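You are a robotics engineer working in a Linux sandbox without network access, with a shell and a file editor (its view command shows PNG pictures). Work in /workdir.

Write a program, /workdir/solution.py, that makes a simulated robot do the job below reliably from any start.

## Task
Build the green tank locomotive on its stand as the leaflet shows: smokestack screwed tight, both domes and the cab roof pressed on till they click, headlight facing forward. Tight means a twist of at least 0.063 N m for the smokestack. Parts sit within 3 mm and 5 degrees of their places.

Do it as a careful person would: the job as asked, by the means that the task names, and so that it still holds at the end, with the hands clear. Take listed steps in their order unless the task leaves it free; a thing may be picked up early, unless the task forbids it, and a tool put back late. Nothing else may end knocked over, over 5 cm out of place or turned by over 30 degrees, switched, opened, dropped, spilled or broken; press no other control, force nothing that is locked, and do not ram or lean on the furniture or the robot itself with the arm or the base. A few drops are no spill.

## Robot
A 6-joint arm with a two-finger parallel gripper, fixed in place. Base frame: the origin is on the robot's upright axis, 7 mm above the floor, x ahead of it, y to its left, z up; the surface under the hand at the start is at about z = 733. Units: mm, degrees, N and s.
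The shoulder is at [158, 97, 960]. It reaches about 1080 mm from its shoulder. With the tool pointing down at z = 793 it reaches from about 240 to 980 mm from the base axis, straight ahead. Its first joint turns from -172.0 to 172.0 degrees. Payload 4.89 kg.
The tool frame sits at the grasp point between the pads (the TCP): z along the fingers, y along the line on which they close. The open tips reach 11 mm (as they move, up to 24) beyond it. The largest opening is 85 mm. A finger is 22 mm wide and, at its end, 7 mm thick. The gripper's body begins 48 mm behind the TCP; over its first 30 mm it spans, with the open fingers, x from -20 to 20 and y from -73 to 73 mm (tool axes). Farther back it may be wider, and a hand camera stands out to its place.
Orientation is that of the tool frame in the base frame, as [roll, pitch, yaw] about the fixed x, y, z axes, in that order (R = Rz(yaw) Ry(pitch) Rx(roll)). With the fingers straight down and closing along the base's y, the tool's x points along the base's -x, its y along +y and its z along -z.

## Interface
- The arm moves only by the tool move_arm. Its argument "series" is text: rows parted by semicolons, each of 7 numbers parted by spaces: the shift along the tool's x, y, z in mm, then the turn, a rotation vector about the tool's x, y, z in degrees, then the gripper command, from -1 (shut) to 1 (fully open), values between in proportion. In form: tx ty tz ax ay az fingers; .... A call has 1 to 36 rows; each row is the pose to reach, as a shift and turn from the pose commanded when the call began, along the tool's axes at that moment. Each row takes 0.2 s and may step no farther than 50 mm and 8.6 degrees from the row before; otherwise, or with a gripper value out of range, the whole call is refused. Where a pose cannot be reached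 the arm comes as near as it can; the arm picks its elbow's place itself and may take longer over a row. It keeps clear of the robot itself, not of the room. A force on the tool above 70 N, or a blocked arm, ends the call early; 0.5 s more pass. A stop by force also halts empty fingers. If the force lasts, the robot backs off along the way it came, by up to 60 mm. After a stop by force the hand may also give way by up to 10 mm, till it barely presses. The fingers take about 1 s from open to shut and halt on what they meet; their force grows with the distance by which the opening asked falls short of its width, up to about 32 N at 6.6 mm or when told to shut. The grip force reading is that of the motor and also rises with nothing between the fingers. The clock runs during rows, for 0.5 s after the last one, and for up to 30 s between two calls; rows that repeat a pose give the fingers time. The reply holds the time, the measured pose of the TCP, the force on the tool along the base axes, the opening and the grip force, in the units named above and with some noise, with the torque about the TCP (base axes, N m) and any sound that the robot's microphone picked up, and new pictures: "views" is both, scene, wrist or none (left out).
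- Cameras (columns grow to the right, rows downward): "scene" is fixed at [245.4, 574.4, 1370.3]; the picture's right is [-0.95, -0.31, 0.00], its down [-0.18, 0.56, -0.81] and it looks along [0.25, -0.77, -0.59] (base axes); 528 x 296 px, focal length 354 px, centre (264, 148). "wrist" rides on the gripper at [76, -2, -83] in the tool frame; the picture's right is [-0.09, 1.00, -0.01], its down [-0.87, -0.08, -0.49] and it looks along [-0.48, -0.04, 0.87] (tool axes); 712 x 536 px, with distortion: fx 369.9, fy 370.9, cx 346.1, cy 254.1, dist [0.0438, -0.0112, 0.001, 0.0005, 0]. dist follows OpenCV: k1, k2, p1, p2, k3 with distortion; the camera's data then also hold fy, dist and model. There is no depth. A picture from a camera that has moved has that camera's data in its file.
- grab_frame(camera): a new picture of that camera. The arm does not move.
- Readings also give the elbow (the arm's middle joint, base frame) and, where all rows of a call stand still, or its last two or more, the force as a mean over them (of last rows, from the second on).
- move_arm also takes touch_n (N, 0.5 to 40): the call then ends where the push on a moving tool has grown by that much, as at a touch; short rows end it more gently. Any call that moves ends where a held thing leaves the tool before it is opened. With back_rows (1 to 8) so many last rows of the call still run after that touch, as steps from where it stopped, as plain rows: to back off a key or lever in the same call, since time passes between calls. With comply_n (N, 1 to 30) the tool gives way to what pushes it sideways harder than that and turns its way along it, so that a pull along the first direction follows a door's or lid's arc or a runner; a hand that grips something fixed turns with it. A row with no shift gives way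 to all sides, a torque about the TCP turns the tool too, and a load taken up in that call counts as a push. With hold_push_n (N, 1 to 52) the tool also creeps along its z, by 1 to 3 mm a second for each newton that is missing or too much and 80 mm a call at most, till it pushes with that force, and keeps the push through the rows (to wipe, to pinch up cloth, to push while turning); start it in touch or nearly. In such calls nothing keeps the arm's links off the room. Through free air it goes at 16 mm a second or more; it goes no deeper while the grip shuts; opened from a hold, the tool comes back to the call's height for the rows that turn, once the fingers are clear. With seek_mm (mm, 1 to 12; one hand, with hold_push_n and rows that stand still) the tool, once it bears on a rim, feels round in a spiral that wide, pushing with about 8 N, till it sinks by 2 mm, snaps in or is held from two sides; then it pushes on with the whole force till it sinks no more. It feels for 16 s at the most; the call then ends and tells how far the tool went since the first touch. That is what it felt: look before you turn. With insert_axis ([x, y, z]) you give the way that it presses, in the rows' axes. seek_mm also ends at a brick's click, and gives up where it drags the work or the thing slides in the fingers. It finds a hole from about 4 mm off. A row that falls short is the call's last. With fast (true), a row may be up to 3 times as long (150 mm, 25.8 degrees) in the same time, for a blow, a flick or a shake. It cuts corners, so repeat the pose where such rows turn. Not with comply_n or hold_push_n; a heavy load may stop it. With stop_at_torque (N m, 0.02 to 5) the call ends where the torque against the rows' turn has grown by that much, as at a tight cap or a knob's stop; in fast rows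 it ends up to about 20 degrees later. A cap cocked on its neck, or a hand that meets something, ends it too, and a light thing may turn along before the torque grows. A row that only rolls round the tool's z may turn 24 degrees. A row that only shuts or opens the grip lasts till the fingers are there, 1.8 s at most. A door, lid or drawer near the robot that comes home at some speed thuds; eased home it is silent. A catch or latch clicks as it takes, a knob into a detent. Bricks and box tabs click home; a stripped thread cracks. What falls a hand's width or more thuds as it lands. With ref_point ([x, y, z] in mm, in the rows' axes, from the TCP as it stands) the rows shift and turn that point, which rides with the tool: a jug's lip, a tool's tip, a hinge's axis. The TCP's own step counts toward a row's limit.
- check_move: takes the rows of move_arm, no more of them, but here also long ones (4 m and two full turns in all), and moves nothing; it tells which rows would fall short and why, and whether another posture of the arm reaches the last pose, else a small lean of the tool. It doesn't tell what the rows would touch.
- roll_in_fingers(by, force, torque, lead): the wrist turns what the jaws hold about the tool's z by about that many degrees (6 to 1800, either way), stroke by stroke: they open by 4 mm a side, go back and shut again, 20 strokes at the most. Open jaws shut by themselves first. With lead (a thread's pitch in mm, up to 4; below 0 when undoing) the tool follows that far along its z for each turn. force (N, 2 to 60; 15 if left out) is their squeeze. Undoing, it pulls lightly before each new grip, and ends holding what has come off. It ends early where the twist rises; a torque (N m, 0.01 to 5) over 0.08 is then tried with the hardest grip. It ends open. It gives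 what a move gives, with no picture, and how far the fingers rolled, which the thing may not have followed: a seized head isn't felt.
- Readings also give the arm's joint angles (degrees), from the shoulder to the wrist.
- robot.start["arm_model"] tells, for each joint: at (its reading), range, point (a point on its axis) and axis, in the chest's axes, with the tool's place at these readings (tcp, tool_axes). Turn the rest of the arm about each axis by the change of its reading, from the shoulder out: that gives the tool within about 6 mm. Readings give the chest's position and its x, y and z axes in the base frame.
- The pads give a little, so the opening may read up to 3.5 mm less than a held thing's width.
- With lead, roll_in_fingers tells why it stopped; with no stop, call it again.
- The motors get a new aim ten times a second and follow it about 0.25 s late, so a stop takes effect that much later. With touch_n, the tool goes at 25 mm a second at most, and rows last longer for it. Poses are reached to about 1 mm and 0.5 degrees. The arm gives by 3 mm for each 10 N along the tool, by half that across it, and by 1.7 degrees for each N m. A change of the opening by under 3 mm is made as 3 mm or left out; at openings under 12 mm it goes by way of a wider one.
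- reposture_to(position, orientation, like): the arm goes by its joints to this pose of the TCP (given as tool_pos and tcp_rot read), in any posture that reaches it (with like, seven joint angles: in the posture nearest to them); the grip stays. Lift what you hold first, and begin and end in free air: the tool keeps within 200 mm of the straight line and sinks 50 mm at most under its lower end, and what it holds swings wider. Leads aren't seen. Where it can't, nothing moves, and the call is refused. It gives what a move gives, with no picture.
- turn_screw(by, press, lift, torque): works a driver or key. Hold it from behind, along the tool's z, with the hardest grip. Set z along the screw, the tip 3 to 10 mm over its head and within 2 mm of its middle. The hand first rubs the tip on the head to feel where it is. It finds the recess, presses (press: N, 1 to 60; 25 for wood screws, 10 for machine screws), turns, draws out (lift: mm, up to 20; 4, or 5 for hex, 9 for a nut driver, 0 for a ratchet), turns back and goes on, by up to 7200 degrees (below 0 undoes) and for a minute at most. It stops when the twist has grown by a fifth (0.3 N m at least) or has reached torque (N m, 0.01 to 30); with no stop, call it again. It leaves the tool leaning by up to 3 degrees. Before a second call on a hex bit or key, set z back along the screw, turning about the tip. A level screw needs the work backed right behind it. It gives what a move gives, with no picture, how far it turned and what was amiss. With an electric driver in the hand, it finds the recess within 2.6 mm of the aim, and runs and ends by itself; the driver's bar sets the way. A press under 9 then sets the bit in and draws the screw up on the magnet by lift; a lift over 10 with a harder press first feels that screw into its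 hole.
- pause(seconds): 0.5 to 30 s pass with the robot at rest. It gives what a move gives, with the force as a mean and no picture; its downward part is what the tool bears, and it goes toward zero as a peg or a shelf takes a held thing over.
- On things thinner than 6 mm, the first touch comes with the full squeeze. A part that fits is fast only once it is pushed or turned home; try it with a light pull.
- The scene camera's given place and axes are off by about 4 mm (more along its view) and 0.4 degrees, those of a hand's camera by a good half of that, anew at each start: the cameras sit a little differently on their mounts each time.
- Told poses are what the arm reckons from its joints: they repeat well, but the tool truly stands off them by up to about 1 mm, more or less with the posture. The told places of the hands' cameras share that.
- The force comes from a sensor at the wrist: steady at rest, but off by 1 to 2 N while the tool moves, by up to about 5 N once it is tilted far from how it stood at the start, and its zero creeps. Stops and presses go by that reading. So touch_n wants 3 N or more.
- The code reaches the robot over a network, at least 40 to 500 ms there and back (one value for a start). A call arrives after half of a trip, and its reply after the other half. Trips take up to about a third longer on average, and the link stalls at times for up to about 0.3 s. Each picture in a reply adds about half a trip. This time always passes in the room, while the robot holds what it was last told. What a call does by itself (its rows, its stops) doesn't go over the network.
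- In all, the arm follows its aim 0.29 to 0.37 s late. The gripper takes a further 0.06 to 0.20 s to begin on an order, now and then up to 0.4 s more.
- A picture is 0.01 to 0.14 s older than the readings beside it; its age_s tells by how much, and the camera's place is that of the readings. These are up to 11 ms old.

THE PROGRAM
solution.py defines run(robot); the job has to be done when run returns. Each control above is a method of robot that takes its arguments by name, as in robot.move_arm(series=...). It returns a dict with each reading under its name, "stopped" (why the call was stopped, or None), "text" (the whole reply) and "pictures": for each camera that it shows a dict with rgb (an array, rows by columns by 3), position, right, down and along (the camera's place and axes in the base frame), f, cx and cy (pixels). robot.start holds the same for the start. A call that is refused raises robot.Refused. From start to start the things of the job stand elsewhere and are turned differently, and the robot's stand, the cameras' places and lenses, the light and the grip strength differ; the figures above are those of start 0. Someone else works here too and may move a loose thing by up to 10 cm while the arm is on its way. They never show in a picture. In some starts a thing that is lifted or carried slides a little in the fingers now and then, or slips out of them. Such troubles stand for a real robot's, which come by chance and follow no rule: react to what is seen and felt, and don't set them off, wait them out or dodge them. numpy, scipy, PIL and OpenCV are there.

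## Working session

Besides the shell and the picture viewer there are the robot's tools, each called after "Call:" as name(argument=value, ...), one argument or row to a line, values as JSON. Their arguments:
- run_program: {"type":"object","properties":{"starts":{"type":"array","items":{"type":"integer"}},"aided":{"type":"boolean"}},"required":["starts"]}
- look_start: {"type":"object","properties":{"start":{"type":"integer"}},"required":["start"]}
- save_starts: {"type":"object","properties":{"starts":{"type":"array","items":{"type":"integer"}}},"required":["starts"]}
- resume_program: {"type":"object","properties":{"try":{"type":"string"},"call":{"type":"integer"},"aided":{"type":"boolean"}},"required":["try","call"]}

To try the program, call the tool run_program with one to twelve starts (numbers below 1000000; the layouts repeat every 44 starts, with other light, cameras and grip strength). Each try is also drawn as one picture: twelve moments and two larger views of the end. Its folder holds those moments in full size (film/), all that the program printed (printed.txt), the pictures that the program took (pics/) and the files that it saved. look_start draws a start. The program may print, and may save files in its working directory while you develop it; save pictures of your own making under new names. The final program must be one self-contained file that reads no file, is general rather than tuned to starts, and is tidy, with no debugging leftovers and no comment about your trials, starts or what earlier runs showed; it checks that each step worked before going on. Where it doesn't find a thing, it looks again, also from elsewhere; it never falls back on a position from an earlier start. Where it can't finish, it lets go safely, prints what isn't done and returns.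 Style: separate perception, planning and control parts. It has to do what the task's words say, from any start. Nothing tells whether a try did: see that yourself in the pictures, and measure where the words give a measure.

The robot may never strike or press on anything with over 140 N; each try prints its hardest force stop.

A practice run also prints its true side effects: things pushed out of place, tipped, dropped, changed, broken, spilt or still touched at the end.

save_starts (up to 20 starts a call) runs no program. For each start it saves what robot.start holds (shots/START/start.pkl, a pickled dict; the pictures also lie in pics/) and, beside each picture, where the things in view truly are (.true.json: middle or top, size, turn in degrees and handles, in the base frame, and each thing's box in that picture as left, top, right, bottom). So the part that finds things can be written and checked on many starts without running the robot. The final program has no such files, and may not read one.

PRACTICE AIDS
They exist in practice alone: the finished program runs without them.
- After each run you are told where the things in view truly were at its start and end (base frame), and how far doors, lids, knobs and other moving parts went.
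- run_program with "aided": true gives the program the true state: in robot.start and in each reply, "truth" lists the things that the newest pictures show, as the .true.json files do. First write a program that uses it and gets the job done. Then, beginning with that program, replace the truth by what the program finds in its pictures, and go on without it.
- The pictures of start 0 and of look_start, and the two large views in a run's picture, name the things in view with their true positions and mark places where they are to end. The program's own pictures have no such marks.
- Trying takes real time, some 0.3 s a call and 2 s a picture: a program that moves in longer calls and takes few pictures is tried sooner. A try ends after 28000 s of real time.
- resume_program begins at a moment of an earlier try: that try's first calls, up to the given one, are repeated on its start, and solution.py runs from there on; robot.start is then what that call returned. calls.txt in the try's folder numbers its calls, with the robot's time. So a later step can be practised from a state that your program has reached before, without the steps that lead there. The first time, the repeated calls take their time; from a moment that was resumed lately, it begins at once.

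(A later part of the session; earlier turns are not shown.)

```bash
cd /workdir; ls runs/051_start60 2>&1 | head -3; python dev/rep.py 051 | grep -v 'heading\|^  smokestack 0@[0-9]* : \(regrasp | \)*rolled' | cut -c1-250 | head -70; grep -h heading runs/051*/log.txt
```

```text
ls: cannot access 'runs/051_start60': No such file or directory
== 051_start55 calibrated 0.97 [-2.43 -0.99 -7.5 ] 0.59 END 466 1320.62 MB 327 cpu 99.66
  running board 0@128 : SUNK [ 0.2  4.3 -0.2] [0.3, 0.83, 0.83]
  boiler 0@191 : low [ 0.1 -0.1 5. ] [-0.4 0.7 0. ]
  cab 0@216 : SUNK [0.  5.7 0. ] [0.22, 0.61, 0.61]
  headlight 0@416 : SETBACK the fingers did not close on it
== 051_start56 calibrated 0.95 [-4.21  0.78  6.14] 0.51 END 490 1286.37 MB 366 cpu 93.68
  cylinder block 0@88 : located 0.37 [ -29.9  -132.04    0.75] [ 1.    0.01 -0.03] | regrasp | regrasp
  boiler 0@223 : low [ 0.3 -0.3 13.9] [-0.3 0.1 0.6]
  cab 0@248 : located 0.38 [-417.41   30.57   19.2 ] [ 0.14 -0.14  0.98]
  sand dome 0@355 : seated sand dome 0.24 0.52 0.43 264.11 | seated sand dome 0.8 0.36 0.4 397.11 | REASSESS 0.4 0.03 [(0.42, array([2. , 9.2]))] | seated sand dome 0.43 0.47 0.44 265.0 | seated sand dome 0.73 0.6 0.42 407.73 | REASSESS 0.42 0.02 [(0
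== 051_start57 calibrated 0.96 [-2.29  0.63  5.09] 0.71 END 495 1342.16 MB 350 cpu 86.29
  cab 0@213 : low [-0.4 -0.  6.7] [1.6 0.1 2.4] [ 1.4 -0.3 4.2] [-0.1 0.9 6.6] [-0.3 -0.7 6.6] [-0.4 -0.8 6.5] [0.1 1.4 6.5] [-2.3 0.5 6.8] | low [ 1.2 -0.7 5. ] [-1.9 0.3 6.4] [1. 0.5 4.7] [-1.2 1.1 6.4] [ 0.8 -1.3 5.8] [-1.5 -0.7 6.2] [-0.1 -2.1 6.
  sand dome 0@357 : SUNK [ 0.   0.8 -0. ] [0.56, 0.66, 0.66]
  steam dome 0@387 : SETBACK it no longer lies where it was
== 051_start58 calibrated 0.95 [-0.08  1.22 -5.99] 0.67 END 539 1417.17 MB 370 cpu 106.07
  rear wheelset 0@28 : SETBACK the arm fell short of its aim (stopped in row 5: the held thing left the tool; the commanded pose is now the measured one)
  cylinder block 0@109 : regrasp | low [-0.9 -0.6 6.6] [-0.7 -0.2 6.8] [-0.7 0.1 -0.3]
  running board 0@170 : SETBACK it slipped out of the fingers
== 051_start59 calibrated 0.99 [-1.16 -0.73 -2.77] 0.65 END 444 1273.87 MB 375 cpu 86.35
  left side tank 0@151 : low [0.3 1. 1.8] [0.2 0.1 3.6] [-0.4 -0.3 4.5] [ 0.9 -1.7 5.2] [-0.8 0.4 -0.5]
  sand dome 0@329 : SUNK [-0.3 -0.7  0. ] [0.52, 0.71, 0.72]
  cab roof 0@382 : SUNK [0.1 3.9 0.2] [0.32, 0.82, 0.74]
== 051_start61 calibrated 0.95 [-3.95  2.99 -3.72] 0.68 END 440 1216.78 MB 377 cpu 89.67
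  rear wheelset 0@28 : low [ 0.5 -0.6 9.5] [ 0.3 0.1 -0.1]
  sand dome 0@331 : SUNK [0.2 0.9 0.1] [0.55, 0.76, 0.77]
  cab roof 0@379 : SUNK [0.3 4.9 0.8] [0.37, 0.88, 0.88]
== 051_start62 calibrated 0.94 [-5.8   1.02  0.9 ] 0.61 END 474 1299.35 MB 375 cpu 89.69
  front wheelset 0@68 : low [ 0.5 0.1 16. ] [ 0.2 0.1 16.6] [ 0.  0.1 16.8] [ 0.7 -0.1 16. ] [ 1.2 -0.  1.5]
  cab 0@223 : regrasp
== 051_start63 calibrated 0.93 [-1.99  0.1  -0.65] 0.71 END 510 1422.77 MB 351 cpu 101.54
  found 17
  middle wheelset 0@48 : SUNK [-0.1  4.3  0. ] [0.45, 0.6, 0.63] | low [-0.2 0.  5.7] [ 0.5 -0.5 5.7] [0.6 0.8 5.7] [-0.4 -1.2 5.7] [-0.3 0.  5.5] [-0.4 -0.1 5.8] [-0.5 -0.2 5.6] [ 1.3 -1.8 5.3] | SUNK [-0.1  5.   0. ] [0.57, 0.67, 0.67] | low [ 0.5 
  running board 0@150 : SETBACK it no longer lies where it was
  right side tank 0@208 : regrasp | regrasp
  steam dome 0@424 : SUNK [-0.  -0.4  0.2] [0.71, 0.8, 0.87]
== 051_start64 calibrated 0.98 [-1.09  2.79 -4.21] 0.59 END 455 1297.17 MB 359 cpu 85.94
  cylinder block 0@88 : regrasp | SETBACK it no longer lies where it was
== 051_start65 calibrated 0.98 [-0.74 -0.8   4.13] 0.64 END 565 1475.53 MB 374 cpu 102.19
  cylinder block 0@88 : SETBACK the arm fell short of its aim (stopped in row 10: the held thing left the tool; the commanded pose is now the measured one)
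  cylinder block 1@100 : regrasp
  running board 0@165 : SETBACK it slipped out of the fingers
  running board 1@175 : SETBACK the arm fell short of its aim (stopped in row 6: the held thing left the tool; the commanded pose is now the measured one)
  left side tank 0@228 : SETBACK the arm fell short of its aim (stopped in row 12: the held thing left the tool; the commanded pose is now the measured one)
  left side tank 1@240 : seated left side tank 1.42 1.67 0.28 2296.15 | REASSESS 0.28 -0.96 [(0.37, array([ 7.1, 21.5])), (0.32, array([16.2,  4.7])), (0.35, array([13.7,  2.2])), (0.33, array([15.4,  5.9])), (0.
  right side tank 0@271 : regrasp
  coal bunker 0@350 : low [-0.1 -0.4 3.4] [-0.1 0.1 -0.3]
== 051_start79 calibrated 0.99 [-0.06 -0.03 -0.27] 0.65 END 434 1300.28 MB 391 cpu 82.07
  heading [(0.43, 190), (0.23, 100), (0.33, 117), (0.11, 69)]
  heading [(0.4, 204), (0.2, 107), (0.29, 122), (0.12, 79)]
  heading [(0.33, 114), (0.11, 40), (0.21, 57), (0.0, 32)]
  heading [(0.43, 179), (0.19, 81), (0.33, 101), (0.09, 56)]
  heading [(0.45, 190), (0.2, 85), (0.33, 104), (0.12, 67)]
  heading [(0.47, 176), (0.07, 47), (0.27, 69), (0.0, 13)]
  heading [(0.44, 201), (0.23, 112), (0.34, 130), (0.16, 85)]
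  heading [(0.18, 68), (0.0, 1), (0.18, 25), (0.0, 1)]
  heading [(0.52, 251), (0.25, 119), (0.37, 139), (0.07, 76)]
  heading [(0.48, 223), (0.2, 102), (0.35, 129), (0.11, 74)]
  heading [(0.46, 213), (0.22, 99), (0.35, 121), (0.0, 60)]
```

```bash
cd /workdir; sed -n '/^middle wheelset 0/,/^front wheelset 0/p' runs/051_start63/log.txt | cut -c1-150; sed -n '/^cab 0/,/^coal bunker 0/p' runs/051_start57/log.txt | cut -c1-150; sed -n '/^headlight 0/,/heading/p' runs/051_start55/log.txt | grep -v seated | cut -c1-150
```

```text
middle wheelset 0 call 48 122.8
  former 0.66 0.66 [ 0.02 15.4 ]
 located 0.66 [225.69 121.17  14.45] [0.   0.01 1.  ]
 plan 35.25 0.53 2.34 51.25 51.25 [ 0.    0.   -1.    0.    0.   14.18]
  grip 35.25 35.3 36.4 [-0.3  0.   0.2] [-0.21 -0.04 -0.01]
  hand [ 0.1  -0.16 -0.13  0.17 -0.11 -0.07] [ 0.16 -0.16 -0.21  0.19 -0.22 -0.08] [0.74 0.74 0.74] 
  hand [ 0.11  0.06  0.06  0.04 -0.   -0.07] [-0.06  0.05  4.33 -0.29  0.03 -0.03] [0.45 0.6  0.63] SUNK
  host [ 0.02 -0.04  0.14 -0.02  0.03 -0.03] [   0.72 3637.72]
  lowered [-0.22  0.    5.65] [-0.2 -0.1  0.2] 
  lowered [ 0.49 -0.48  5.74] [-0.1 -0.1  0.2] 
  lowered [0.56 0.82 5.65] [-0.3 -0.1  0.3] 
  lowered [-0.39 -1.2   5.74] [-0.3  0.   0. ] 
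  lowered [-0.32  0.    5.55] [0.2 0.2 0.3] 
  lowered [-0.42 -0.1   5.75] [ 0.  -0.4  0.5] 
  lowered [-0.52 -0.2   5.64] [ 0.3 -0.1  0.7] 
  pushed [ 1.32 -1.76  5.34] [-0.1  0.2  0.2] 
  hand [-0.14 -0.02 -0.06 -0.28  0.    0.05] [-0.05 -0.03  5.01  0.23  0.02  0.28] [0.57 0.67 0.67] SUNK
  host [ 0.88  0.31 -0.79 -0.1  -0.07  0.55] [   0.42 3521.93]
  lowered [ 0.53 -0.49  1.77] [ 0.1 -0.1  0.2] 
  lowered [0.1  0.8  1.47] [0.3 0.1 0.2] 
  model [0.52 0.63 0.28] 0.72 7916.87
  model [0.52 0.63 0.28] 0.72 7916.89
  model [ -4.32 -32.89  -6.28] 0.3 7178.54
  model [ -4.85 -32.76  -4.61] 0.31 7343.35
  model [ -2.85 -11.51  -2.4 ] 0.32 7749.66
  model [0.52 0.63 0.28] 0.72 7916.89
  model [0.52 0.63 0.28] 0.72 7916.8
  model [ 0.94 22.54  0.28] 0.46 7620.81
  model [ 1.15 34.02  0.27] 0.5 7409.38
  seated middle wheelset 0.49 1.15 0.71 632.82
front wheelset 0 call 90 215.5
cab 0 call 213 548.9
  former 0.56 0.56 [0.01 0.01]
 located 0.57 [-230.91   47.63   22.94] [-0.   -0.01  1.  ]
 plan 53.71 1.05 0.4 69.71 69.71 [ 0.   -0.   -1.    0.    0.   42.86]
  grip 53.71 53.4 45.9 [-0.3  0.3  0.7] [ 0.51 -0.04  0.04]
  hand [ 0.43 -0.24  0.31  0.17  0.79  0.15] [-0.71 -0.24  0.05  0.18 -1.69  0.18] [0.58 0.58 0.66] 
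  hand [-0.24  0.14  0.08 -0.02  0.21 -0.04] [-1.36  0.13 -0.33  0.05 -2.28  0.01] [0.56 0.56 0.69] 
  host [ 0.03 -0.01 -0.03 -0.01  0.02  0.07] [  0.89 263.05]
  lowered [-0.39 -0.03  6.71] [-0.4  0.8  0.9] 
  lowered [1.55 0.08 2.41] [-0.4  1.7 -0.6] 
  lowered [ 1.43 -0.27  4.21] [-0.5  3.5 -1.4] 
  lowered [-0.11  0.87  6.61] [0.1 0.5 0.3] 
  lowered [-0.31 -0.74  6.61] [-0.2  0.3  0.6] 
  lowered [-0.4  -0.76  6.51] [-0.2  0.6  0.5] 
  lowered [0.05 1.43 6.51] [-0.1 -0.1  0.8] 
  pushed [-2.29  0.5   6.81] [-0.4  0.7  0.7] 
  hand [ 0.    0.2   0.29 -0.01 -0.06  0.01] [-1.1   0.22 -0.05 -0.02 -2.45  0.04] [0.58 0.58 0.72] 
  host [-0.01 -0.01 -0.04 -0.01  0.03  0.07] [  0.9  273.26]
  lowered [ 1.18 -0.67  5.03] [-0.3  0.9  1.1] 
  lowered [-1.86  0.28  6.43] [-0.6  0.5  0.6] 
  lowered [0.97 0.52 4.73] [0.  0.6 0.7] 
  lowered [-1.24  1.07  6.43] [-0.2  0.5  0.5] 
  lowered [ 0.83 -1.28  5.82] [-0.4  0.6  0.7] 
  lowered [-1.51 -0.66  6.23] [-0.5  0.4  0.2] 
  lowered [-0.08 -2.14  6.32] [-0.1  0.3  0.4] 
  pushed [ 1.22 -0.02 -0.07] [0.3 0.2 1.1] 
  model [-0.21 -0.19 -0.12] 0.67 11118.93
  seated left side tank 0.99 1.61 0.82 929.18
  seated right side tank 0.64 1.46 0.68 866.32
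  seated cab 0.61 0.63 0.65 3411.63
coal bunker 0 call 270 668.8
headlight 0 call 416 1164.3
  former 0.72 0.72 [0.1  0.53]
 located 0.71 [-156.34  186.02    8.42] [ 0. -0.  1.]
 plan 11.63 0.73 2.94 27.63 27.63 [-0.    0.   -1.    4.    0.   27.35]
  grip 11.63 3.2 0.0 [0.  0.1 0.9] [-0.14  0.4  -0.26]
SETBACK the fingers did not close on it
headlight 1 call 425 1187.0
  model [ 0.01  0.06 -0.04] 0.61 10352.12
  hunted [('headlight', 0.53)]
  former 0.7 0.52 [  0.18 179.79]
 located 0.7 [-249.17  162.19    8.55] [ 0.01 -0.    1.  ]
 plan 11.63 1.19 0.91 27.63 27.63 [-0.    0.   -1.    4.    0.   27.35]
  grip 11.63 11.6 31.8 [ 0.2 -0.2  1.2] [ 0.14 -0.15  0.48]
  hand [-0.06  0.04  0.01 -0.03  0.76 -0.11] [ 0.21  0.1  -0.28  0.01  4.81 -0.11] [0.57 0.57 0.6 ] 
  hand [-0.16  0.06 -0.16 -0.01  0.02  0.03] [-0.16  0.09 -0.27 -0.01  0.19  0.03] [0.58 0.59 0.59] 
  host [-0.4  -0.42  0.05  0.06 -0.05 -0.41] [  0.47 232.66]
  lowered [0.43 1.11 0.27] [ 0.2 -0.5  1.6] 
  model [-0.18 -0.23  0.12] 0.63 10542.25
  heading [(0.43, 190), (0.23, 100), (0.33, 117), (0.11, 69)]
```

```bash
cd /workdir && ls && wc -l src/*.py && cat dev/build.py
```

```text
dev
pics
runs
shots
solution.py
src
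start0
tmp
    13 src/00_head.py
   227 src/10_geometry.py
   246 src/20_kit.py
    33 src/25_hand.py
   254 src/30_perception.py
   280 src/35_site.py
   272 src/40_parts.py
   173 src/45_tracking.py
    78 src/50_kinematics.py
   322 src/55_planning.py
   154 src/70_control.py
   487 src/80_job.py
  2539 total
"""python dev/build.py [extra.py ...]: concatenate src (and dev extras) into solution.py"""
import glob,sys
def source(extras=()):
    return '\n\n'.join(open(f).read() for f in sorted(glob.glob('/workdir/src/*.py'))+list(extras))
if __name__=='__main__':
    s=source(sys.argv[1:])
    if not sys.argv[1:]: s=''.join(l for l in s.splitlines(True) if '#DEV' not in l)
    compile(s,'solution.py','exec'); open('/workdir/solution.py','w').write(s); print(len(s.splitlines()),'lines')
```

```bash
cd /workdir && python dev/build.py && grep -n "log(\|shot(\|DEV\|open(\|pickle\|truth\|imwrite" solution.py; awk 'length>130' solution.py | wc -l; sed -n 1,520p solution.py
```

```text
2533 lines
612:        logs = np.log(self.smooth + 5)
1090:    return np.maximum(-0.5 * squares - math.log(15.75 * spread * along * across), STRAY_COLOUR)
1106:    logs = np.log(view.smooth + 10)
0
"""Build the tank locomotive on its stand, step by step as the leaflet shows."""

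import contextlib
import itertools
import math
from dataclasses import dataclass, field, replace
from functools import cache, cached_property

import cv2
import numpy as np
from scipy.optimize import linprog
from scipy.spatial import ConvexHull, cKDTree
from scipy.spatial.transform import Rotation


# ======================================================================================
# Geometry: poses and bodies made of convex solids (mm, degrees)
# ======================================================================================

X, Y, Z = AXES = np.eye(3)


def unit(v):
    v = np.asarray(v, float)
    return v / np.maximum(np.linalg.norm(v, axis=-1, keepdims=True), 1e-12)


def turn(axis, degrees):
    """Rotation matrix about a unit axis."""
    return cv2.Rodrigues(np.radians(np.asarray(axis, float) * degrees))[0]


def turn_vector(rotation):
    return Rotation.from_matrix(rotation).as_rotvec(degrees=True)


def pose(rotation=None, position=(0, 0, 0)):
    result = np.eye(4)
    if rotation is not None:
        result[:3, :3] = rotation
    result[:3, 3] = position
    return result


def poses(positions, turn_vectors):
    result = np.tile(np.eye(4), (len(positions), 1, 1))
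    result[:, :3, :3] = Rotation.from_rotvec(turn_vectors, degrees=True).as_matrix()
    result[:, :3, 3] = positions
    return result


def shift(x=0.0, y=0.0, z=0.0):
    return pose(None, (x, y, z))


def turned(axis, degrees):
    return pose(turn(axis, degrees))


def inverse(frame):
    return pose(frame[:3, :3].T, -frame[:3, :3].T @ frame[:3, 3])


def carry(frame, points):
    """Points of a frame (or of each of several), in the coordinates that the frame is given in."""
    origin = frame[:3, 3] if frame.ndim == 2 else frame[:, None, :3, 3]
    return np.asarray(points) @ frame[..., :3, :3].swapaxes(-1, -2) + origin


def angle_between(a, b):
    return float(np.degrees(np.arccos(np.clip(unit(a) @ unit(b), -1, 1))))


def swing(a, b):
    """The least rotation that takes direction a to direction b."""
    axis = np.cross(a, b)
    if np.linalg.norm(axis) < 1e-9:
        axis = np.cross(a, X if abs(unit(a)[0]) < 0.9 else Y)
    return turn(unit(axis), angle_between(a, b))


def gap(a, b):
    """Distance and angle between two poses."""
    cosine = (np.trace(a[:3, :3].T @ b[:3, :3]) - 1) / 2
    return (float(np.linalg.norm(a[:3, 3] - b[:3, 3])),
            float(np.degrees(np.arccos(np.clip(cosine, -1, 1)))))


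def nudged(frame, step, pivot):
    """A pose after a step: a shift, and a turn (radians) about a pivot."""
    rotation = cv2.Rodrigues(np.asarray(step[3:], float))[0]
    return pose(rotation @ frame[:3, :3], pivot + step[:3] + rotation @ (frame[:3, 3] - pivot))


def step_between(a, b, point=(0, 0, 0)):
    """The step that takes pose a to pose b, with one of their own points as the pivot."""
    return np.append(carry(b, point) - carry(a, point), np.radians(turn_vector(b[:3, :3] @ a[:3, :3].T)))


def grid(xs, ys, z):
    """Level points, in rows along x."""
    return np.stack([*np.meshgrid(xs, ys), np.full((len(ys), len(xs)), z)], axis=-1)


def ramp(value, zero, one):
    return np.clip((value - zero) / (one - zero), 0, 1)


def heading(v):
    return math.degrees(math.atan2(v[1], v[0]))


def climb(score, spread, rounds=10, count=100):
    """The numbers near zero that score best, and their score (the cross-entropy method)."""
    noise = np.random.default_rng(0).standard_normal((rounds, count, len(spread)))
    best = mean = np.zeros(len(spread))
    covariance = np.diag(np.square(spread))
    for draws in noise:
        trials = np.vstack([best, mean + draws @ np.linalg.cholesky(covariance).T])
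        scores = score(trials)
        elite = trials[np.argsort(-scores)[:count // 7]]
        covariance = 0.3 * covariance + 0.7 * (elite - mean).T @ (elite - mean) / len(elite)
        best, mean = elite[0], elite.mean(axis=0)
    return best, float(scores.max())


@dataclass
class Solid:
    """A convex piece. A smooth one shows its facets' edges only in its outline; trim bears no weight."""
    material: int
    corners: np.ndarray
    smooth: bool = False
    trim: bool = False


def span(middle, half):
    return middle - half, middle + half


def box(material, xs, ys, zs, bevel=None):
    """A box; bevel = (at low x, at high x, at both y, height) draws its top in."""
    xs, ys, zs = (span(0, v) if np.isscalar(v) else v for v in (xs, ys, zs))
    if bevel is None:
        return Solid(material, np.array(list(itertools.product(xs, ys, zs)), float))
    low, high, side, height = bevel
    lower = itertools.product(xs, ys, (zs[0], zs[1] - height))
    top = itertools.product((xs[0] + low, xs[1] - high), (ys[0] + side, ys[1] - side), zs[1:])
    return Solid(material, np.array([*lower, *top], float))


def lathe(material, axis, centre, profile, facets=24):
    """A turned solid along axis 0, 1 or 2; profile lists (place along the axis, radius)."""
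    angles = (np.arange(facets) + 0.5) * 2 * np.pi / facets
    circle = np.column_stack([np.cos(angles), np.sin(angles)]) * (1 + (np.pi / facets) ** 2 / 4)
    rings = [np.insert(circle * radius + centre, axis, at, axis=1) for at, radius in profile]
    return Solid(material, np.vstack(rings), smooth=True)


def rod(material, axis, centre, ends, radius, facets=24):
    return lathe(material, axis, centre, [(at, radius) for at in ends], facets)


def mirrored(axis, *solids):
    """The solids together with their mirror images."""
    flip = 1 - 2 * AXES[axis]
    return [*solids, *(replace(s, corners=s.corners * flip) for s in solids)]


class Body:
    """A rigid thing: a union of convex solids, with points sampled along their edges."""

    def __init__(self, solids, scale=1.0, spacing=2.0):
        self.solids = [replace(s, corners=s.corners * scale) for s in solids]
        self.corners = np.vstack([s.corners for s in self.solids])
        self.bears = np.concatenate([[not s.trim] * len(s.corners) for s in self.solids])
        self.low, self.high = self.corners.min(axis=0), self.corners.max(axis=0)
        self.centre = (self.low + self.high) / 2
        self.radius = float(np.linalg.norm(self.corners - self.centre, axis=1).max())
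        self.spacing = spacing
        self.hulls = [ConvexHull(s.corners) for s in self.solids]
        self.planes = [np.unique(h.equations.round(6), axis=0).astype(np.float32) for h in self.hulls]
        self.bounds = np.array([(s.corners.min(axis=0), s.corners.max(axis=0)) for s in self.solids])

    @cached_property
    def edges(self):
        """Edge samples: end corners, share of the way, length, both faces' normals, sharpness."""
        samples, first = [], 0
        for solid, hull in zip(self.solids, self.hulls):
            normals = hull.equations[:, :3]
            for face, k in np.argwhere(hull.neighbors > np.arange(len(normals))[:, None]):
                a, b = normals[face], normals[hull.neighbors[face, k]]
                i, j = np.delete(hull.simplices[face], k) + first
                length = np.linalg.norm(self.corners[i] - self.corners[j])
                if a @ b > 0.9999 or length < 0.7:
                    continue
                count = math.ceil(length / self.spacing)
                sharp = a @ b < (0.7 if solid.smooth else 0.95)
                samples += [((i, j), (n + 0.5) / count, length / count, (a, b), sharp)
                            for n in range(count)]
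            first += len(solid.corners)
        return [np.array(column) for column in zip(*samples)]

    def cast(self, origins, directions):
        """Depth, material (-1 where nothing is hit) and surface normal for each ray."""
        directions = np.asarray(directions, np.float32)
        origins = np.broadcast_to(np.asarray(origins, np.float32), directions.shape)
        depth = np.full(len(directions), np.inf, np.float32)
        material, normal = np.full(len(directions), -1), np.zeros_like(directions)
        enter, leave = -np.inf, np.inf
        bounds = self.bounds.astype(np.float32)
        for k in range(3):
            rate = 1 / (directions[:, k] + np.float32(1e-12))
            a, b = ((bounds[:, side, k, None] - origins[:, k]) * rate for side in (0, 1))
            enter, leave = np.maximum(enter, np.minimum(a, b)), np.minimum(leave, np.maximum(a, b))
        for solid, planes, near in zip(self.solids, self.planes, enter <= leave):
            rays = np.flatnonzero(near)
            if not len(rays):
                continue
            slope = planes[:, :3] @ directions[rays].T + np.float32(1e-12)
            meet = -(planes[:, :3] @ origins[rays].T + planes[:, 3:]) / slope
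            front = np.where(slope < 0, meet, -np.inf)
            hit = front.max(axis=0)
            good = (hit < np.where(slope > 0, meet, np.inf).min(axis=0)) & (hit > 0) & (hit < depth[rays])
            rays = rays[good]
            depth[rays], material[rays] = hit[good], solid.material
            normal[rays] = planes[front[:, good].argmax(axis=0), :3]
        return depth, material, normal

    @cached_property
    def wire(self):
        """A thin set of points along the edges that bear, for collision checks."""
        ends, share = (column[self.bears[self.edges[0][:, 0]]] for column in self.edges[:2])
        points = self.corners[ends[:, 0]] * (1 - share[:, None]) + self.corners[ends[:, 1]] * share[:, None]
        return points[np.unique(np.floor(points / self.spacing), axis=0, return_index=True)[1]]

    def lowest(self, frames):
        """The height of the body's underside in a frame, or in each of several."""
        return carry(frames, self.corners[self.bears])[..., 2].min(axis=-1)

    def distance(self, points):
        """A lower bound of each point's distance from the body, negative inside."""
        return np.min([(p[:, :3] @ points.T + p[:, 3:]).max(axis=0) for p in self.planes], axis=0)


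# ======================================================================================
# The kit: shapes, grips and the leaflet's steps (nominal sizes; x forward, z up)
# ======================================================================================

GREEN, BLACK, BRASS, RED, STEEL, GREY, COPPER, SPOKES, COAL, BROWN, MAT, PLY, PAPER = range(13)

AXLES, MOTOR_X, NOTCH_X, REAR_PEG_X, FRONT_PEG_X = (-32, 4, 40), -14, 71, -57, 52
TANK_X, TANK_Y, BUNKER_X = -2, 23.5, -87
STEAM_X, SAND_X, STACK_X, LAMP_X, BOILER_TOP = -34, 2, 38, 56, 37.7
BOARD_HALF, BOARD_Y, BOARD_THICKNESS, BOARD_RIM = (400, 155), 50, 9.2, 4
CHOCK_XS, CHOCK_YS = (154, 174, 216, 236, 278, 298), (-82, -38)
LEAFLET_HALF, LEAFLET_HEIGHT, LEAFLET_SLOPE = 210, 297, 62.5


def stand_solids():
    """The stand with the frame on it; its origin lies on the kit's board."""
    half, floor, top, end, slot, pocket = 13.85, 29, 48, 91.3, 2.85, 8.2

    def block(start, stop, leads=(2, 2)):
        return box(BLACK, (start, stop), half, (floor, top), (*leads, 2, 3))

    rear, middle, front = AXLES
    return [
        box(BROWN, 118, 38, (1.5, 10)), box(BLACK, end, half, (22, floor)),
        block(-end, rear - slot, (0, 2)), block(rear + slot, MOTOR_X - pocket),
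        block(MOTOR_X + pocket, middle - slot), block(middle + slot, front - slot),
        block(front + slot, NOTCH_X - 10, (2, 0)), block(NOTCH_X + 10, end, (2, 0)),
        box(BLACK, span(MOTOR_X, pocket), pocket, (floor, 36.4)),
        box(BLACK, span(NOTCH_X, 10), half, (floor, 36)),
        box(BRASS, span(REAR_PEG_X, 8), 5, (top, 59), (1.2, 1.2, 1.2, 2)),
        box(BRASS, span(FRONT_PEG_X, 3.5), 5, (top, 59), (1.2, 1.2, 1.2, 2)),
        *mirrored(1, box(STEEL, 116, span(17.1, 0.9), (14, 16.7)),
                  box(BLACK, span(MOTOR_X, pocket + 1), (pocket, half), (floor, top), (0, 0, 2, 3)))]


def board_solids():
    """The kit's board; its origin lies under the stand."""
    return [box(MAT, BOARD_HALF[0], span(BOARD_Y, BOARD_HALF[1]), (-BOARD_THICKNESS, 0))]


def chock_solids():
    """Boxes round the wooden wedges on the board."""
    return [box(PLY, span(x, 4), CHOCK_YS, (0, 5)) for x in CHOCK_XS]


def socket(material, xs, ys):
    """The dark mouth of a hole in a part's underside."""
    return replace(box(material, xs, ys, (-0.1, 0)), trim=True)


def brass_cap(ends, radius):
    return replace(rod(BRASS, 2, (0, 0), ends, radius, 16), trim=True)


def wheelset_solids():
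    """Its origin lies in the middle of the axle."""
    return [rod(STEEL, 1, (0, 0), (-14.5, 14.5), 2.4, 16), *mirrored(
        1, rod(STEEL, 1, (0, 0), (14.5, 15.2), 15.2, 32), rod(STEEL, 1, (0, 0), (15.2, 19), 13.9, 32),
        rod(BLACK, 1, (0, 0), (14.4, 14.5), 11.7), rod(SPOKES, 1, (0, 0), (19, 19.1), 11.7))]


def motor_solids():
    return [box(BLACK, 8, 8, (1.2, 12)), box(BLACK, 6.8, 6.8, (0, 1.2)),
            rod(STEEL, 2, (0, 0), (12, 30), 7.75), rod(BRASS, 2, (0, 0), (30, 35), 6.3)]


def cylinder_solids():
    return [box(BLACK, 9.6, 15, (10, 20)), *mirrored(
        1, box(BLACK, 9.2, (15, 26.2), (9.3, 18.2)), rod(GREEN, 0, (22.2, 6.6), (-9.8, 9.8), 5.8),
        rod(BRASS, 0, (22.2, 6.6), (-10.1, 10.1), 5, 16))]


def running_board_solids():
    half, end, beam, plate, rib, lead = 29, 98, 94.2, (12, 16), (16, 22), (1, 1, 1, 1.6)
    holes = [(span(REAR_PEG_X, 8.3), 5.3), (span(MOTOR_X, 8.7), 8.7), (span(FRONT_PEG_X, 3.8), 5.3)]
    stops = [-end, *(x for xs, _ in holes for x in xs), end]
    return [
        *(box(BLACK, stops[k:k + 2], half, plate) for k in range(0, 8, 2)),
        *mirrored(1, *(box(BLACK, xs, (y, half), plate) for xs, y in holes),
                  box(RED, beam, (half - 1.5, half), (8.4, 12)),
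                  box(BRASS, span(TANK_X, 12), span(TANK_Y, 2.2), rib, lead)),
        *mirrored(0, box(RED, (beam, end), half, (0, 12)), box(BLACK, (end, 105.7), 2.8, (4, 8.4))),
        box(BRASS, span(BUNKER_X, 2.8), 10, rib, lead)]


def tank_solids():
    line = 0.45
    return [box(GREEN, 28, 5.5, (0, 26.8)), brass_cap((26.8, 29.3), 3.4), socket(BLACK, 12.3, 2.5),
            *(box(BRASS, 24.8, 5.52, span(z, line)) for z in (3.25, 23.8)),
            *mirrored(0, box(BRASS, span(24.8, line), 5.52, (3.25, 23.8)))]


def boiler_solids():
    axis, radius, back, smokebox, front, top = (0, 20), 16.6, -63, 32, 60, BOILER_TOP
    peg = [(top, 3), (43.3, 3), (44.5, 2)]
    return [
        rod(GREEN, 0, axis, (back, smokebox), radius, 32), box(GREEN, (back, -29), radius, (0, 20)),
        rod(BLACK, 0, axis, (smokebox, front), 17, 32),
        *(rod(BRASS, 0, axis, span(x, 0.6), 16.8, 32) for x in (-28, -12, 16, 31.2)),
        box(BLACK, (19, 33), 10, (0, 8)), box(BLACK, (36, 54), 11, (0, 8)),
        rod(BRASS, 2, (STEAM_X, 0), (31, top), 10), lathe(BRASS, 2, (STEAM_X, 0), peg, 16),
        rod(GREEN, 2, (SAND_X, 0), (32, top), 8.5), lathe(BRASS, 2, (SAND_X, 0), peg, 16),
        rod(BLACK, 2, (STACK_X, 0), (33, top), 8),
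        lathe(STEEL, 2, (STACK_X, 0), [(top, 2), (44.8, 2), (46, 1)], 12),
        box(BLACK, span(LAMP_X, 6), 6, (34, top)),
        box(BRASS, span(LAMP_X, 2.4), 2.4, (top, 43.9), (0.7, 0.7, 0.7, 1.2))]


def cab_solids():
    x, y, wall, walls, porthole = 19, 28, 2.5, (4, 46), (19, 38)
    return [
        *mirrored(0, box(BLACK, (8.3, x), y, (0, 4)), box(GREEN, (x - wall, x), y, walls), *mirrored(
            1, rod(BRASS, 0, porthole, (x, x + 0.1), 4.8, 16),
            rod(BLACK, 0, porthole, (x, x + 0.2), 3.8, 16))),
        *mirrored(1, box(BLACK, 8.3, (5.3, y), (0, 4)), box(GREEN, x - wall, (y - wall, y), walls),
                  box(BRASS, 12, (y, y + 0.1), (27, 42)), box(BLACK, 10.8, (y, y + 0.2), (28.2, 40.8)))]


def bunker_solids():
    return [box(GREEN, 9.5, 26, (0, 23.8)), box(COAL, 6, 23, (23.8, 24.4)), socket(BLACK, 3.1, 10.3)]


def stack_solids():
    return [lathe(BLACK, 2, (0, 0), [(0, 7.6), (2.5, 7)]), rod(BLACK, 2, (0, 0), (2.5, 20.3), 7),
            rod(COPPER, 2, (0, 0), (20.3, 23.3), 8.3), rod(BLACK, 2, (0, 0), (23.3, 23.4), 5.3)]


def dome_solids(material, radius, shoulder, height):
    cap = [(shoulder + (height - shoulder) * math.sin(a), radius * math.cos(a))
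           for a in np.radians([0, 18, 36, 54, 70, 84])]
    return [lathe(material, 2, (0, 0), [(0, radius + 0.5), *cap])]


def headlight_solids():
    return [box(RED, 6, 6, (0, 13.7)), brass_cap((13.7, 16.6), 2.1), socket(SPOKES, 2.6, 2.6),
            rod(BRASS, 0, (0, 7.9), (6, 7.8), 4.8), rod(STEEL, 0, (0, 7.9), (7.8, 8.1), 4.1, 16)]


def roof_solids():
    x, y, under, eave, crown = 21, 29.5, 5, 9.8, 15
    arch = [(v * y, eave + (crown - eave) * (1 - v * v)) for v in np.linspace(-1, 1, 13)]
    section = [(-y, under), (y, under), *arch]
    return [Solid(GREY, np.array([(end, *yz) for end in (-x, x) for yz in section]), smooth=True),
            box(GREY, 16.4, 25.4, (0, under)), box(GREY, 6, 6, (crown - 0.2, crown + 0.9))]


@dataclass(frozen=True)
class Grip:
    """Where the pads may take a part: the axis they close along, and the box that lies between them."""
    axis: int
    centre: tuple
    half: tuple
    cost: float = 0.0
    ledge: tuple = None     # a step in the part's width, on which it would pivot if the pads caught it
    roll: float = 0.0       # degrees by which the grip is turned round the part's length


@dataclass(frozen=True, eq=False)
class Kind:
    """A kind of part. rests lists which of its directions may point up, the usual one first."""
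    name: str
    solids: list
    turns: int              # how many headings look and fit alike
    rests: tuple
    grips: tuple
    spin: int = None        # the axis about which it is round


def alike(kind):
    """The turns of a part that leave it looking and fitting the same."""
    spins = np.arange(0, 360, 15) if kind.spin == 1 else [0]
    return np.array([turned(Z, 360 * k / kind.turns) @ turned(Y, spin)
                     for k in range(kind.turns) for spin in spins])


WHEELSET = Kind("wheelset", wheelset_solids(), 2, (Z, Y), spin=1, grips=(
    Grip(1, (0, 0, 1), (7, 19, 7)), *(Grip(0, (0, y, 0), (14.6, 2, 0), 10) for y in (16.7, -16.7))))
MOTOR = Kind("motor", motor_solids(), 4, (Z, X, -Z), (
    Grip(1, (0, 0, 23.5), (0, 7.8, 6.5)), Grip(1, (0, 0, 8), (6, 8, 4), 4), Grip(2, (0, 0, 17.5), (4, 4, 17.5), 4)))
CYLINDERS = Kind("cylinder block", cylinder_solids(), 2, (Z, X, -Z), (
    Grip(1, (0, 0, 6.6), (8, 28.5, 0)), Grip(1, (0, 0, 14.5), (8, 26.4, 3.5), 5),
    *(Grip(0, (0, y, 15), (9.6, 8, 4), 4 + abs(y) / 6) for y in (0, 15, -15))))
RUNNING_BOARD = Kind("running board", running_board_solids(), 1, (Z, -Z, Y, -Y), tuple(
    Grip(1, (x, 0, 12), (9, 29, 4), 0.06 * abs(x)) for x in (0, 15, -15, 30, -30, 45, -45)))
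TANK = Kind("side tank", tank_solids(), 2, (Z, Y, -Z, X), (
    *(Grip(1, (x, 0, 20), (9, 5.5, 6), 0.1 * abs(x)) for x in (0, 8, -8, 16, -16)),
    Grip(0, (0, 0, 18), (28, 5, 7), 1), *(Grip(2, (x, 0, 13.4), (9, 4, 13.4), 5) for x in (17, -17))))
BOILER = Kind("boiler", boiler_solids(), 1, (Z, Y, -Y), (
    *(Grip(1, (x, 0, 20), (9, 16.8, 0), 0.06 * abs(x), ledge=(32, 0, 20)) for x in (0, 8, 13, 16, -12, 48)),
    *(Grip(1, (0, 0, 20), (9, 16.8, 0), 6, roll=roll) for roll in (12, -12, 22, -22)),
    *(Grip(1, (-15, 0, 20), (9, 17.3, 0), 10, roll=roll) for roll in (61, -61))))
CAB = Kind("cab", cab_solids(), 2, (Z, X, Y, -Z), (
    Grip(1, (0, 0, 35.5), (9, 28, 8.5)), Grip(0, (0, 0, 35.5), (19, 9, 8.5), 3),
    Grip(1, (0, 0, 13), (9, 28, 9), 6), Grip(0, (0, 0, 13), (19, 9, 9), 6)))
BUNKER = Kind("coal bunker", bunker_solids(), 2, (Z, X, -Z, Y), (
    Grip(1, (0, 0, 17.5), (7, 26, 5.5)), Grip(1, (0, 0, 7), (7, 26, 5.5), 4), Grip(2, (0, 0, 13), (7, 9, 13), 6),
    *(Grip(0, (0, y, 16.5), (9.5, 9, 6.5), 3 + abs(y) / 12) for y in (0, 12, -12))))
STACK = Kind("smokestack", stack_solids(), 24, (X, Z, -Z), spin=2, grips=(
    Grip(1, (0, 0, 16.5), (0, 8, 5.5)), Grip(1, (0, 0, 7), (0, 7.3, 5.5), 3), Grip(2, (0, 0, 11.6), (4, 4, 11.6), 4)))
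SAND_DOME = Kind("sand dome", dome_solids(GREEN, 7.8, 9, 15.2), 24, (Z, X, -Z), spin=2, grips=(
    Grip(1, (0, 0, 6.5), (0, 8, 2.5)),))
STEAM_DOME = Kind("steam dome", dome_solids(BRASS, 9.4, 12.4, 19.3), 24, (Z, X, -Z), spin=2, grips=(
    Grip(1, (0, 0, 8.2), (0, 9.5, 3.8)),))
HEADLIGHT = Kind("headlight", headlight_solids(), 1, (Z, Y, -Y, X, -X, -Z), (
    Grip(1, (0, 0, 9), (5, 6, 4)), Grip(1, (0, 0, 4.5), (5, 6, 4), 4), Grip(0, (1, 0, 8), (7, 3, 3), 6),
    Grip(2, (0, 0, 6.85), (5, 5, 6.85), 6)))
ROOF = Kind("cab roof", roof_solids(), 2, (Z, -Z, X), (
    Grip(0, (0, 0, 9), (21, 9, 4)), *(Grip(1, (x, 0, 7), (9, 29.5, 2), 2 + abs(x) / 3) for x in (0, 12, -12))))

LARGEST_FIRST = (RUNNING_BOARD, BOILER, CAB, BUNKER, TANK, CYLINDERS, WHEELSET, ROOF, MOTOR, STACK,
                 STEAM_DOME, SAND_DOME, HEADLIGHT)


@dataclass(frozen=True, eq=False)
class Seat:
    """Where a part belongs on its host (the stand, if none), how deep it slips on, what holds it."""
    step: int
    name: str
    kind: Kind
    host: Kind
    place: tuple
    depth: float
    fastening: str = None

    @property
    def proud(self):
        """How far the part stands above its place until it is fastened."""
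        return {None: 0.0, "click": 1.3, "thread": 2.3}[self.fastening]


LEAFLET = (
    *(Seat(2, f"{which} wheelset", WHEELSET, None, (x, 0, 31.3), 19)
      for which, x in zip(("rear", "middle", "front"), AXLES)),
    Seat(3, "cylinder block", CYLINDERS, None, (NOTCH_X, 0, 26), 22),
    Seat(3, "motor", MOTOR, None, (MOTOR_X, 0, 36), 12),
    Seat(4, "running board", RUNNING_BOARD, None, (0, 0, 36), 23),
    Seat(5, "left side tank", TANK, RUNNING_BOARD, (TANK_X, TANK_Y, 16), 6),
    Seat(5, "right side tank", TANK, RUNNING_BOARD, (TANK_X, -TANK_Y, 16), 6),
    Seat(6, "boiler", BOILER, None, (26, 0, 52), 29),
    Seat(7, "cab", CAB, None, (REAR_PEG_X, 0, 52), 37),
    Seat(7, "coal bunker", BUNKER, RUNNING_BOARD, (BUNKER_X, 0, 16), 46),
    Seat(8, "smokestack", STACK, BOILER, (STACK_X, 0, BOILER_TOP), 9, "thread"),
    Seat(9, "sand dome", SAND_DOME, BOILER, (SAND_X, 0, BOILER_TOP), 7, "click"),
    Seat(9, "steam dome", STEAM_DOME, BOILER, (STEAM_X, 0, BOILER_TOP), 7, "click"),
    Seat(10, "cab roof", ROOF, CAB, (0, 0, 41), 5, "click"),
    Seat(10, "headlight", HEADLIGHT, BOILER, (LAMP_X, 0, BOILER_TOP), 7))


# ======================================================================================
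# The hand's shape, in the tool's frame
# ======================================================================================

FULL_OPENING = 85.0
PAD_HALF = 11.0
DOWN = np.diag([-1.0, 1.0, -1.0])


def tip_reach(opening):
    """How far the fingertips stand beyond the TCP; they swing forward as they close."""
    return math.sqrt(57.5 ** 2 - (opening / 2 - 5.7) ** 2) - 33.0


def hand_boxes(opening):
    """Low and high corners of boxes round the hand's half at y > 0, from the fingertip back."""
    y, tip = opening / 2, tip_reach(opening)
    return np.array([
        [(-PAD_HALF, y, tip - 38), (PAD_HALF, y + 8, tip)],
        [(-PAD_HALF, y, tip - 38), (PAD_HALF, y + 14, tip - 10)],
        [(-14, y + 6, tip - 45), (14, y + 24, tip - 25)],
        [(-20, y + 1, -64), (20, y + 32, tip - 38)],
        [(-20, max(0, y - 12), -64), (20, y + 32, tip - 48)],
        [(-20, 0, -96), (20, max(68, y + 32), -52)],
        [(-38, 0, -96), (38, 44, -76)],
        [(-44, 0, -230), (44, 44, -96)],
        [(38, 0, -135), (108, 34, -58)]])
```

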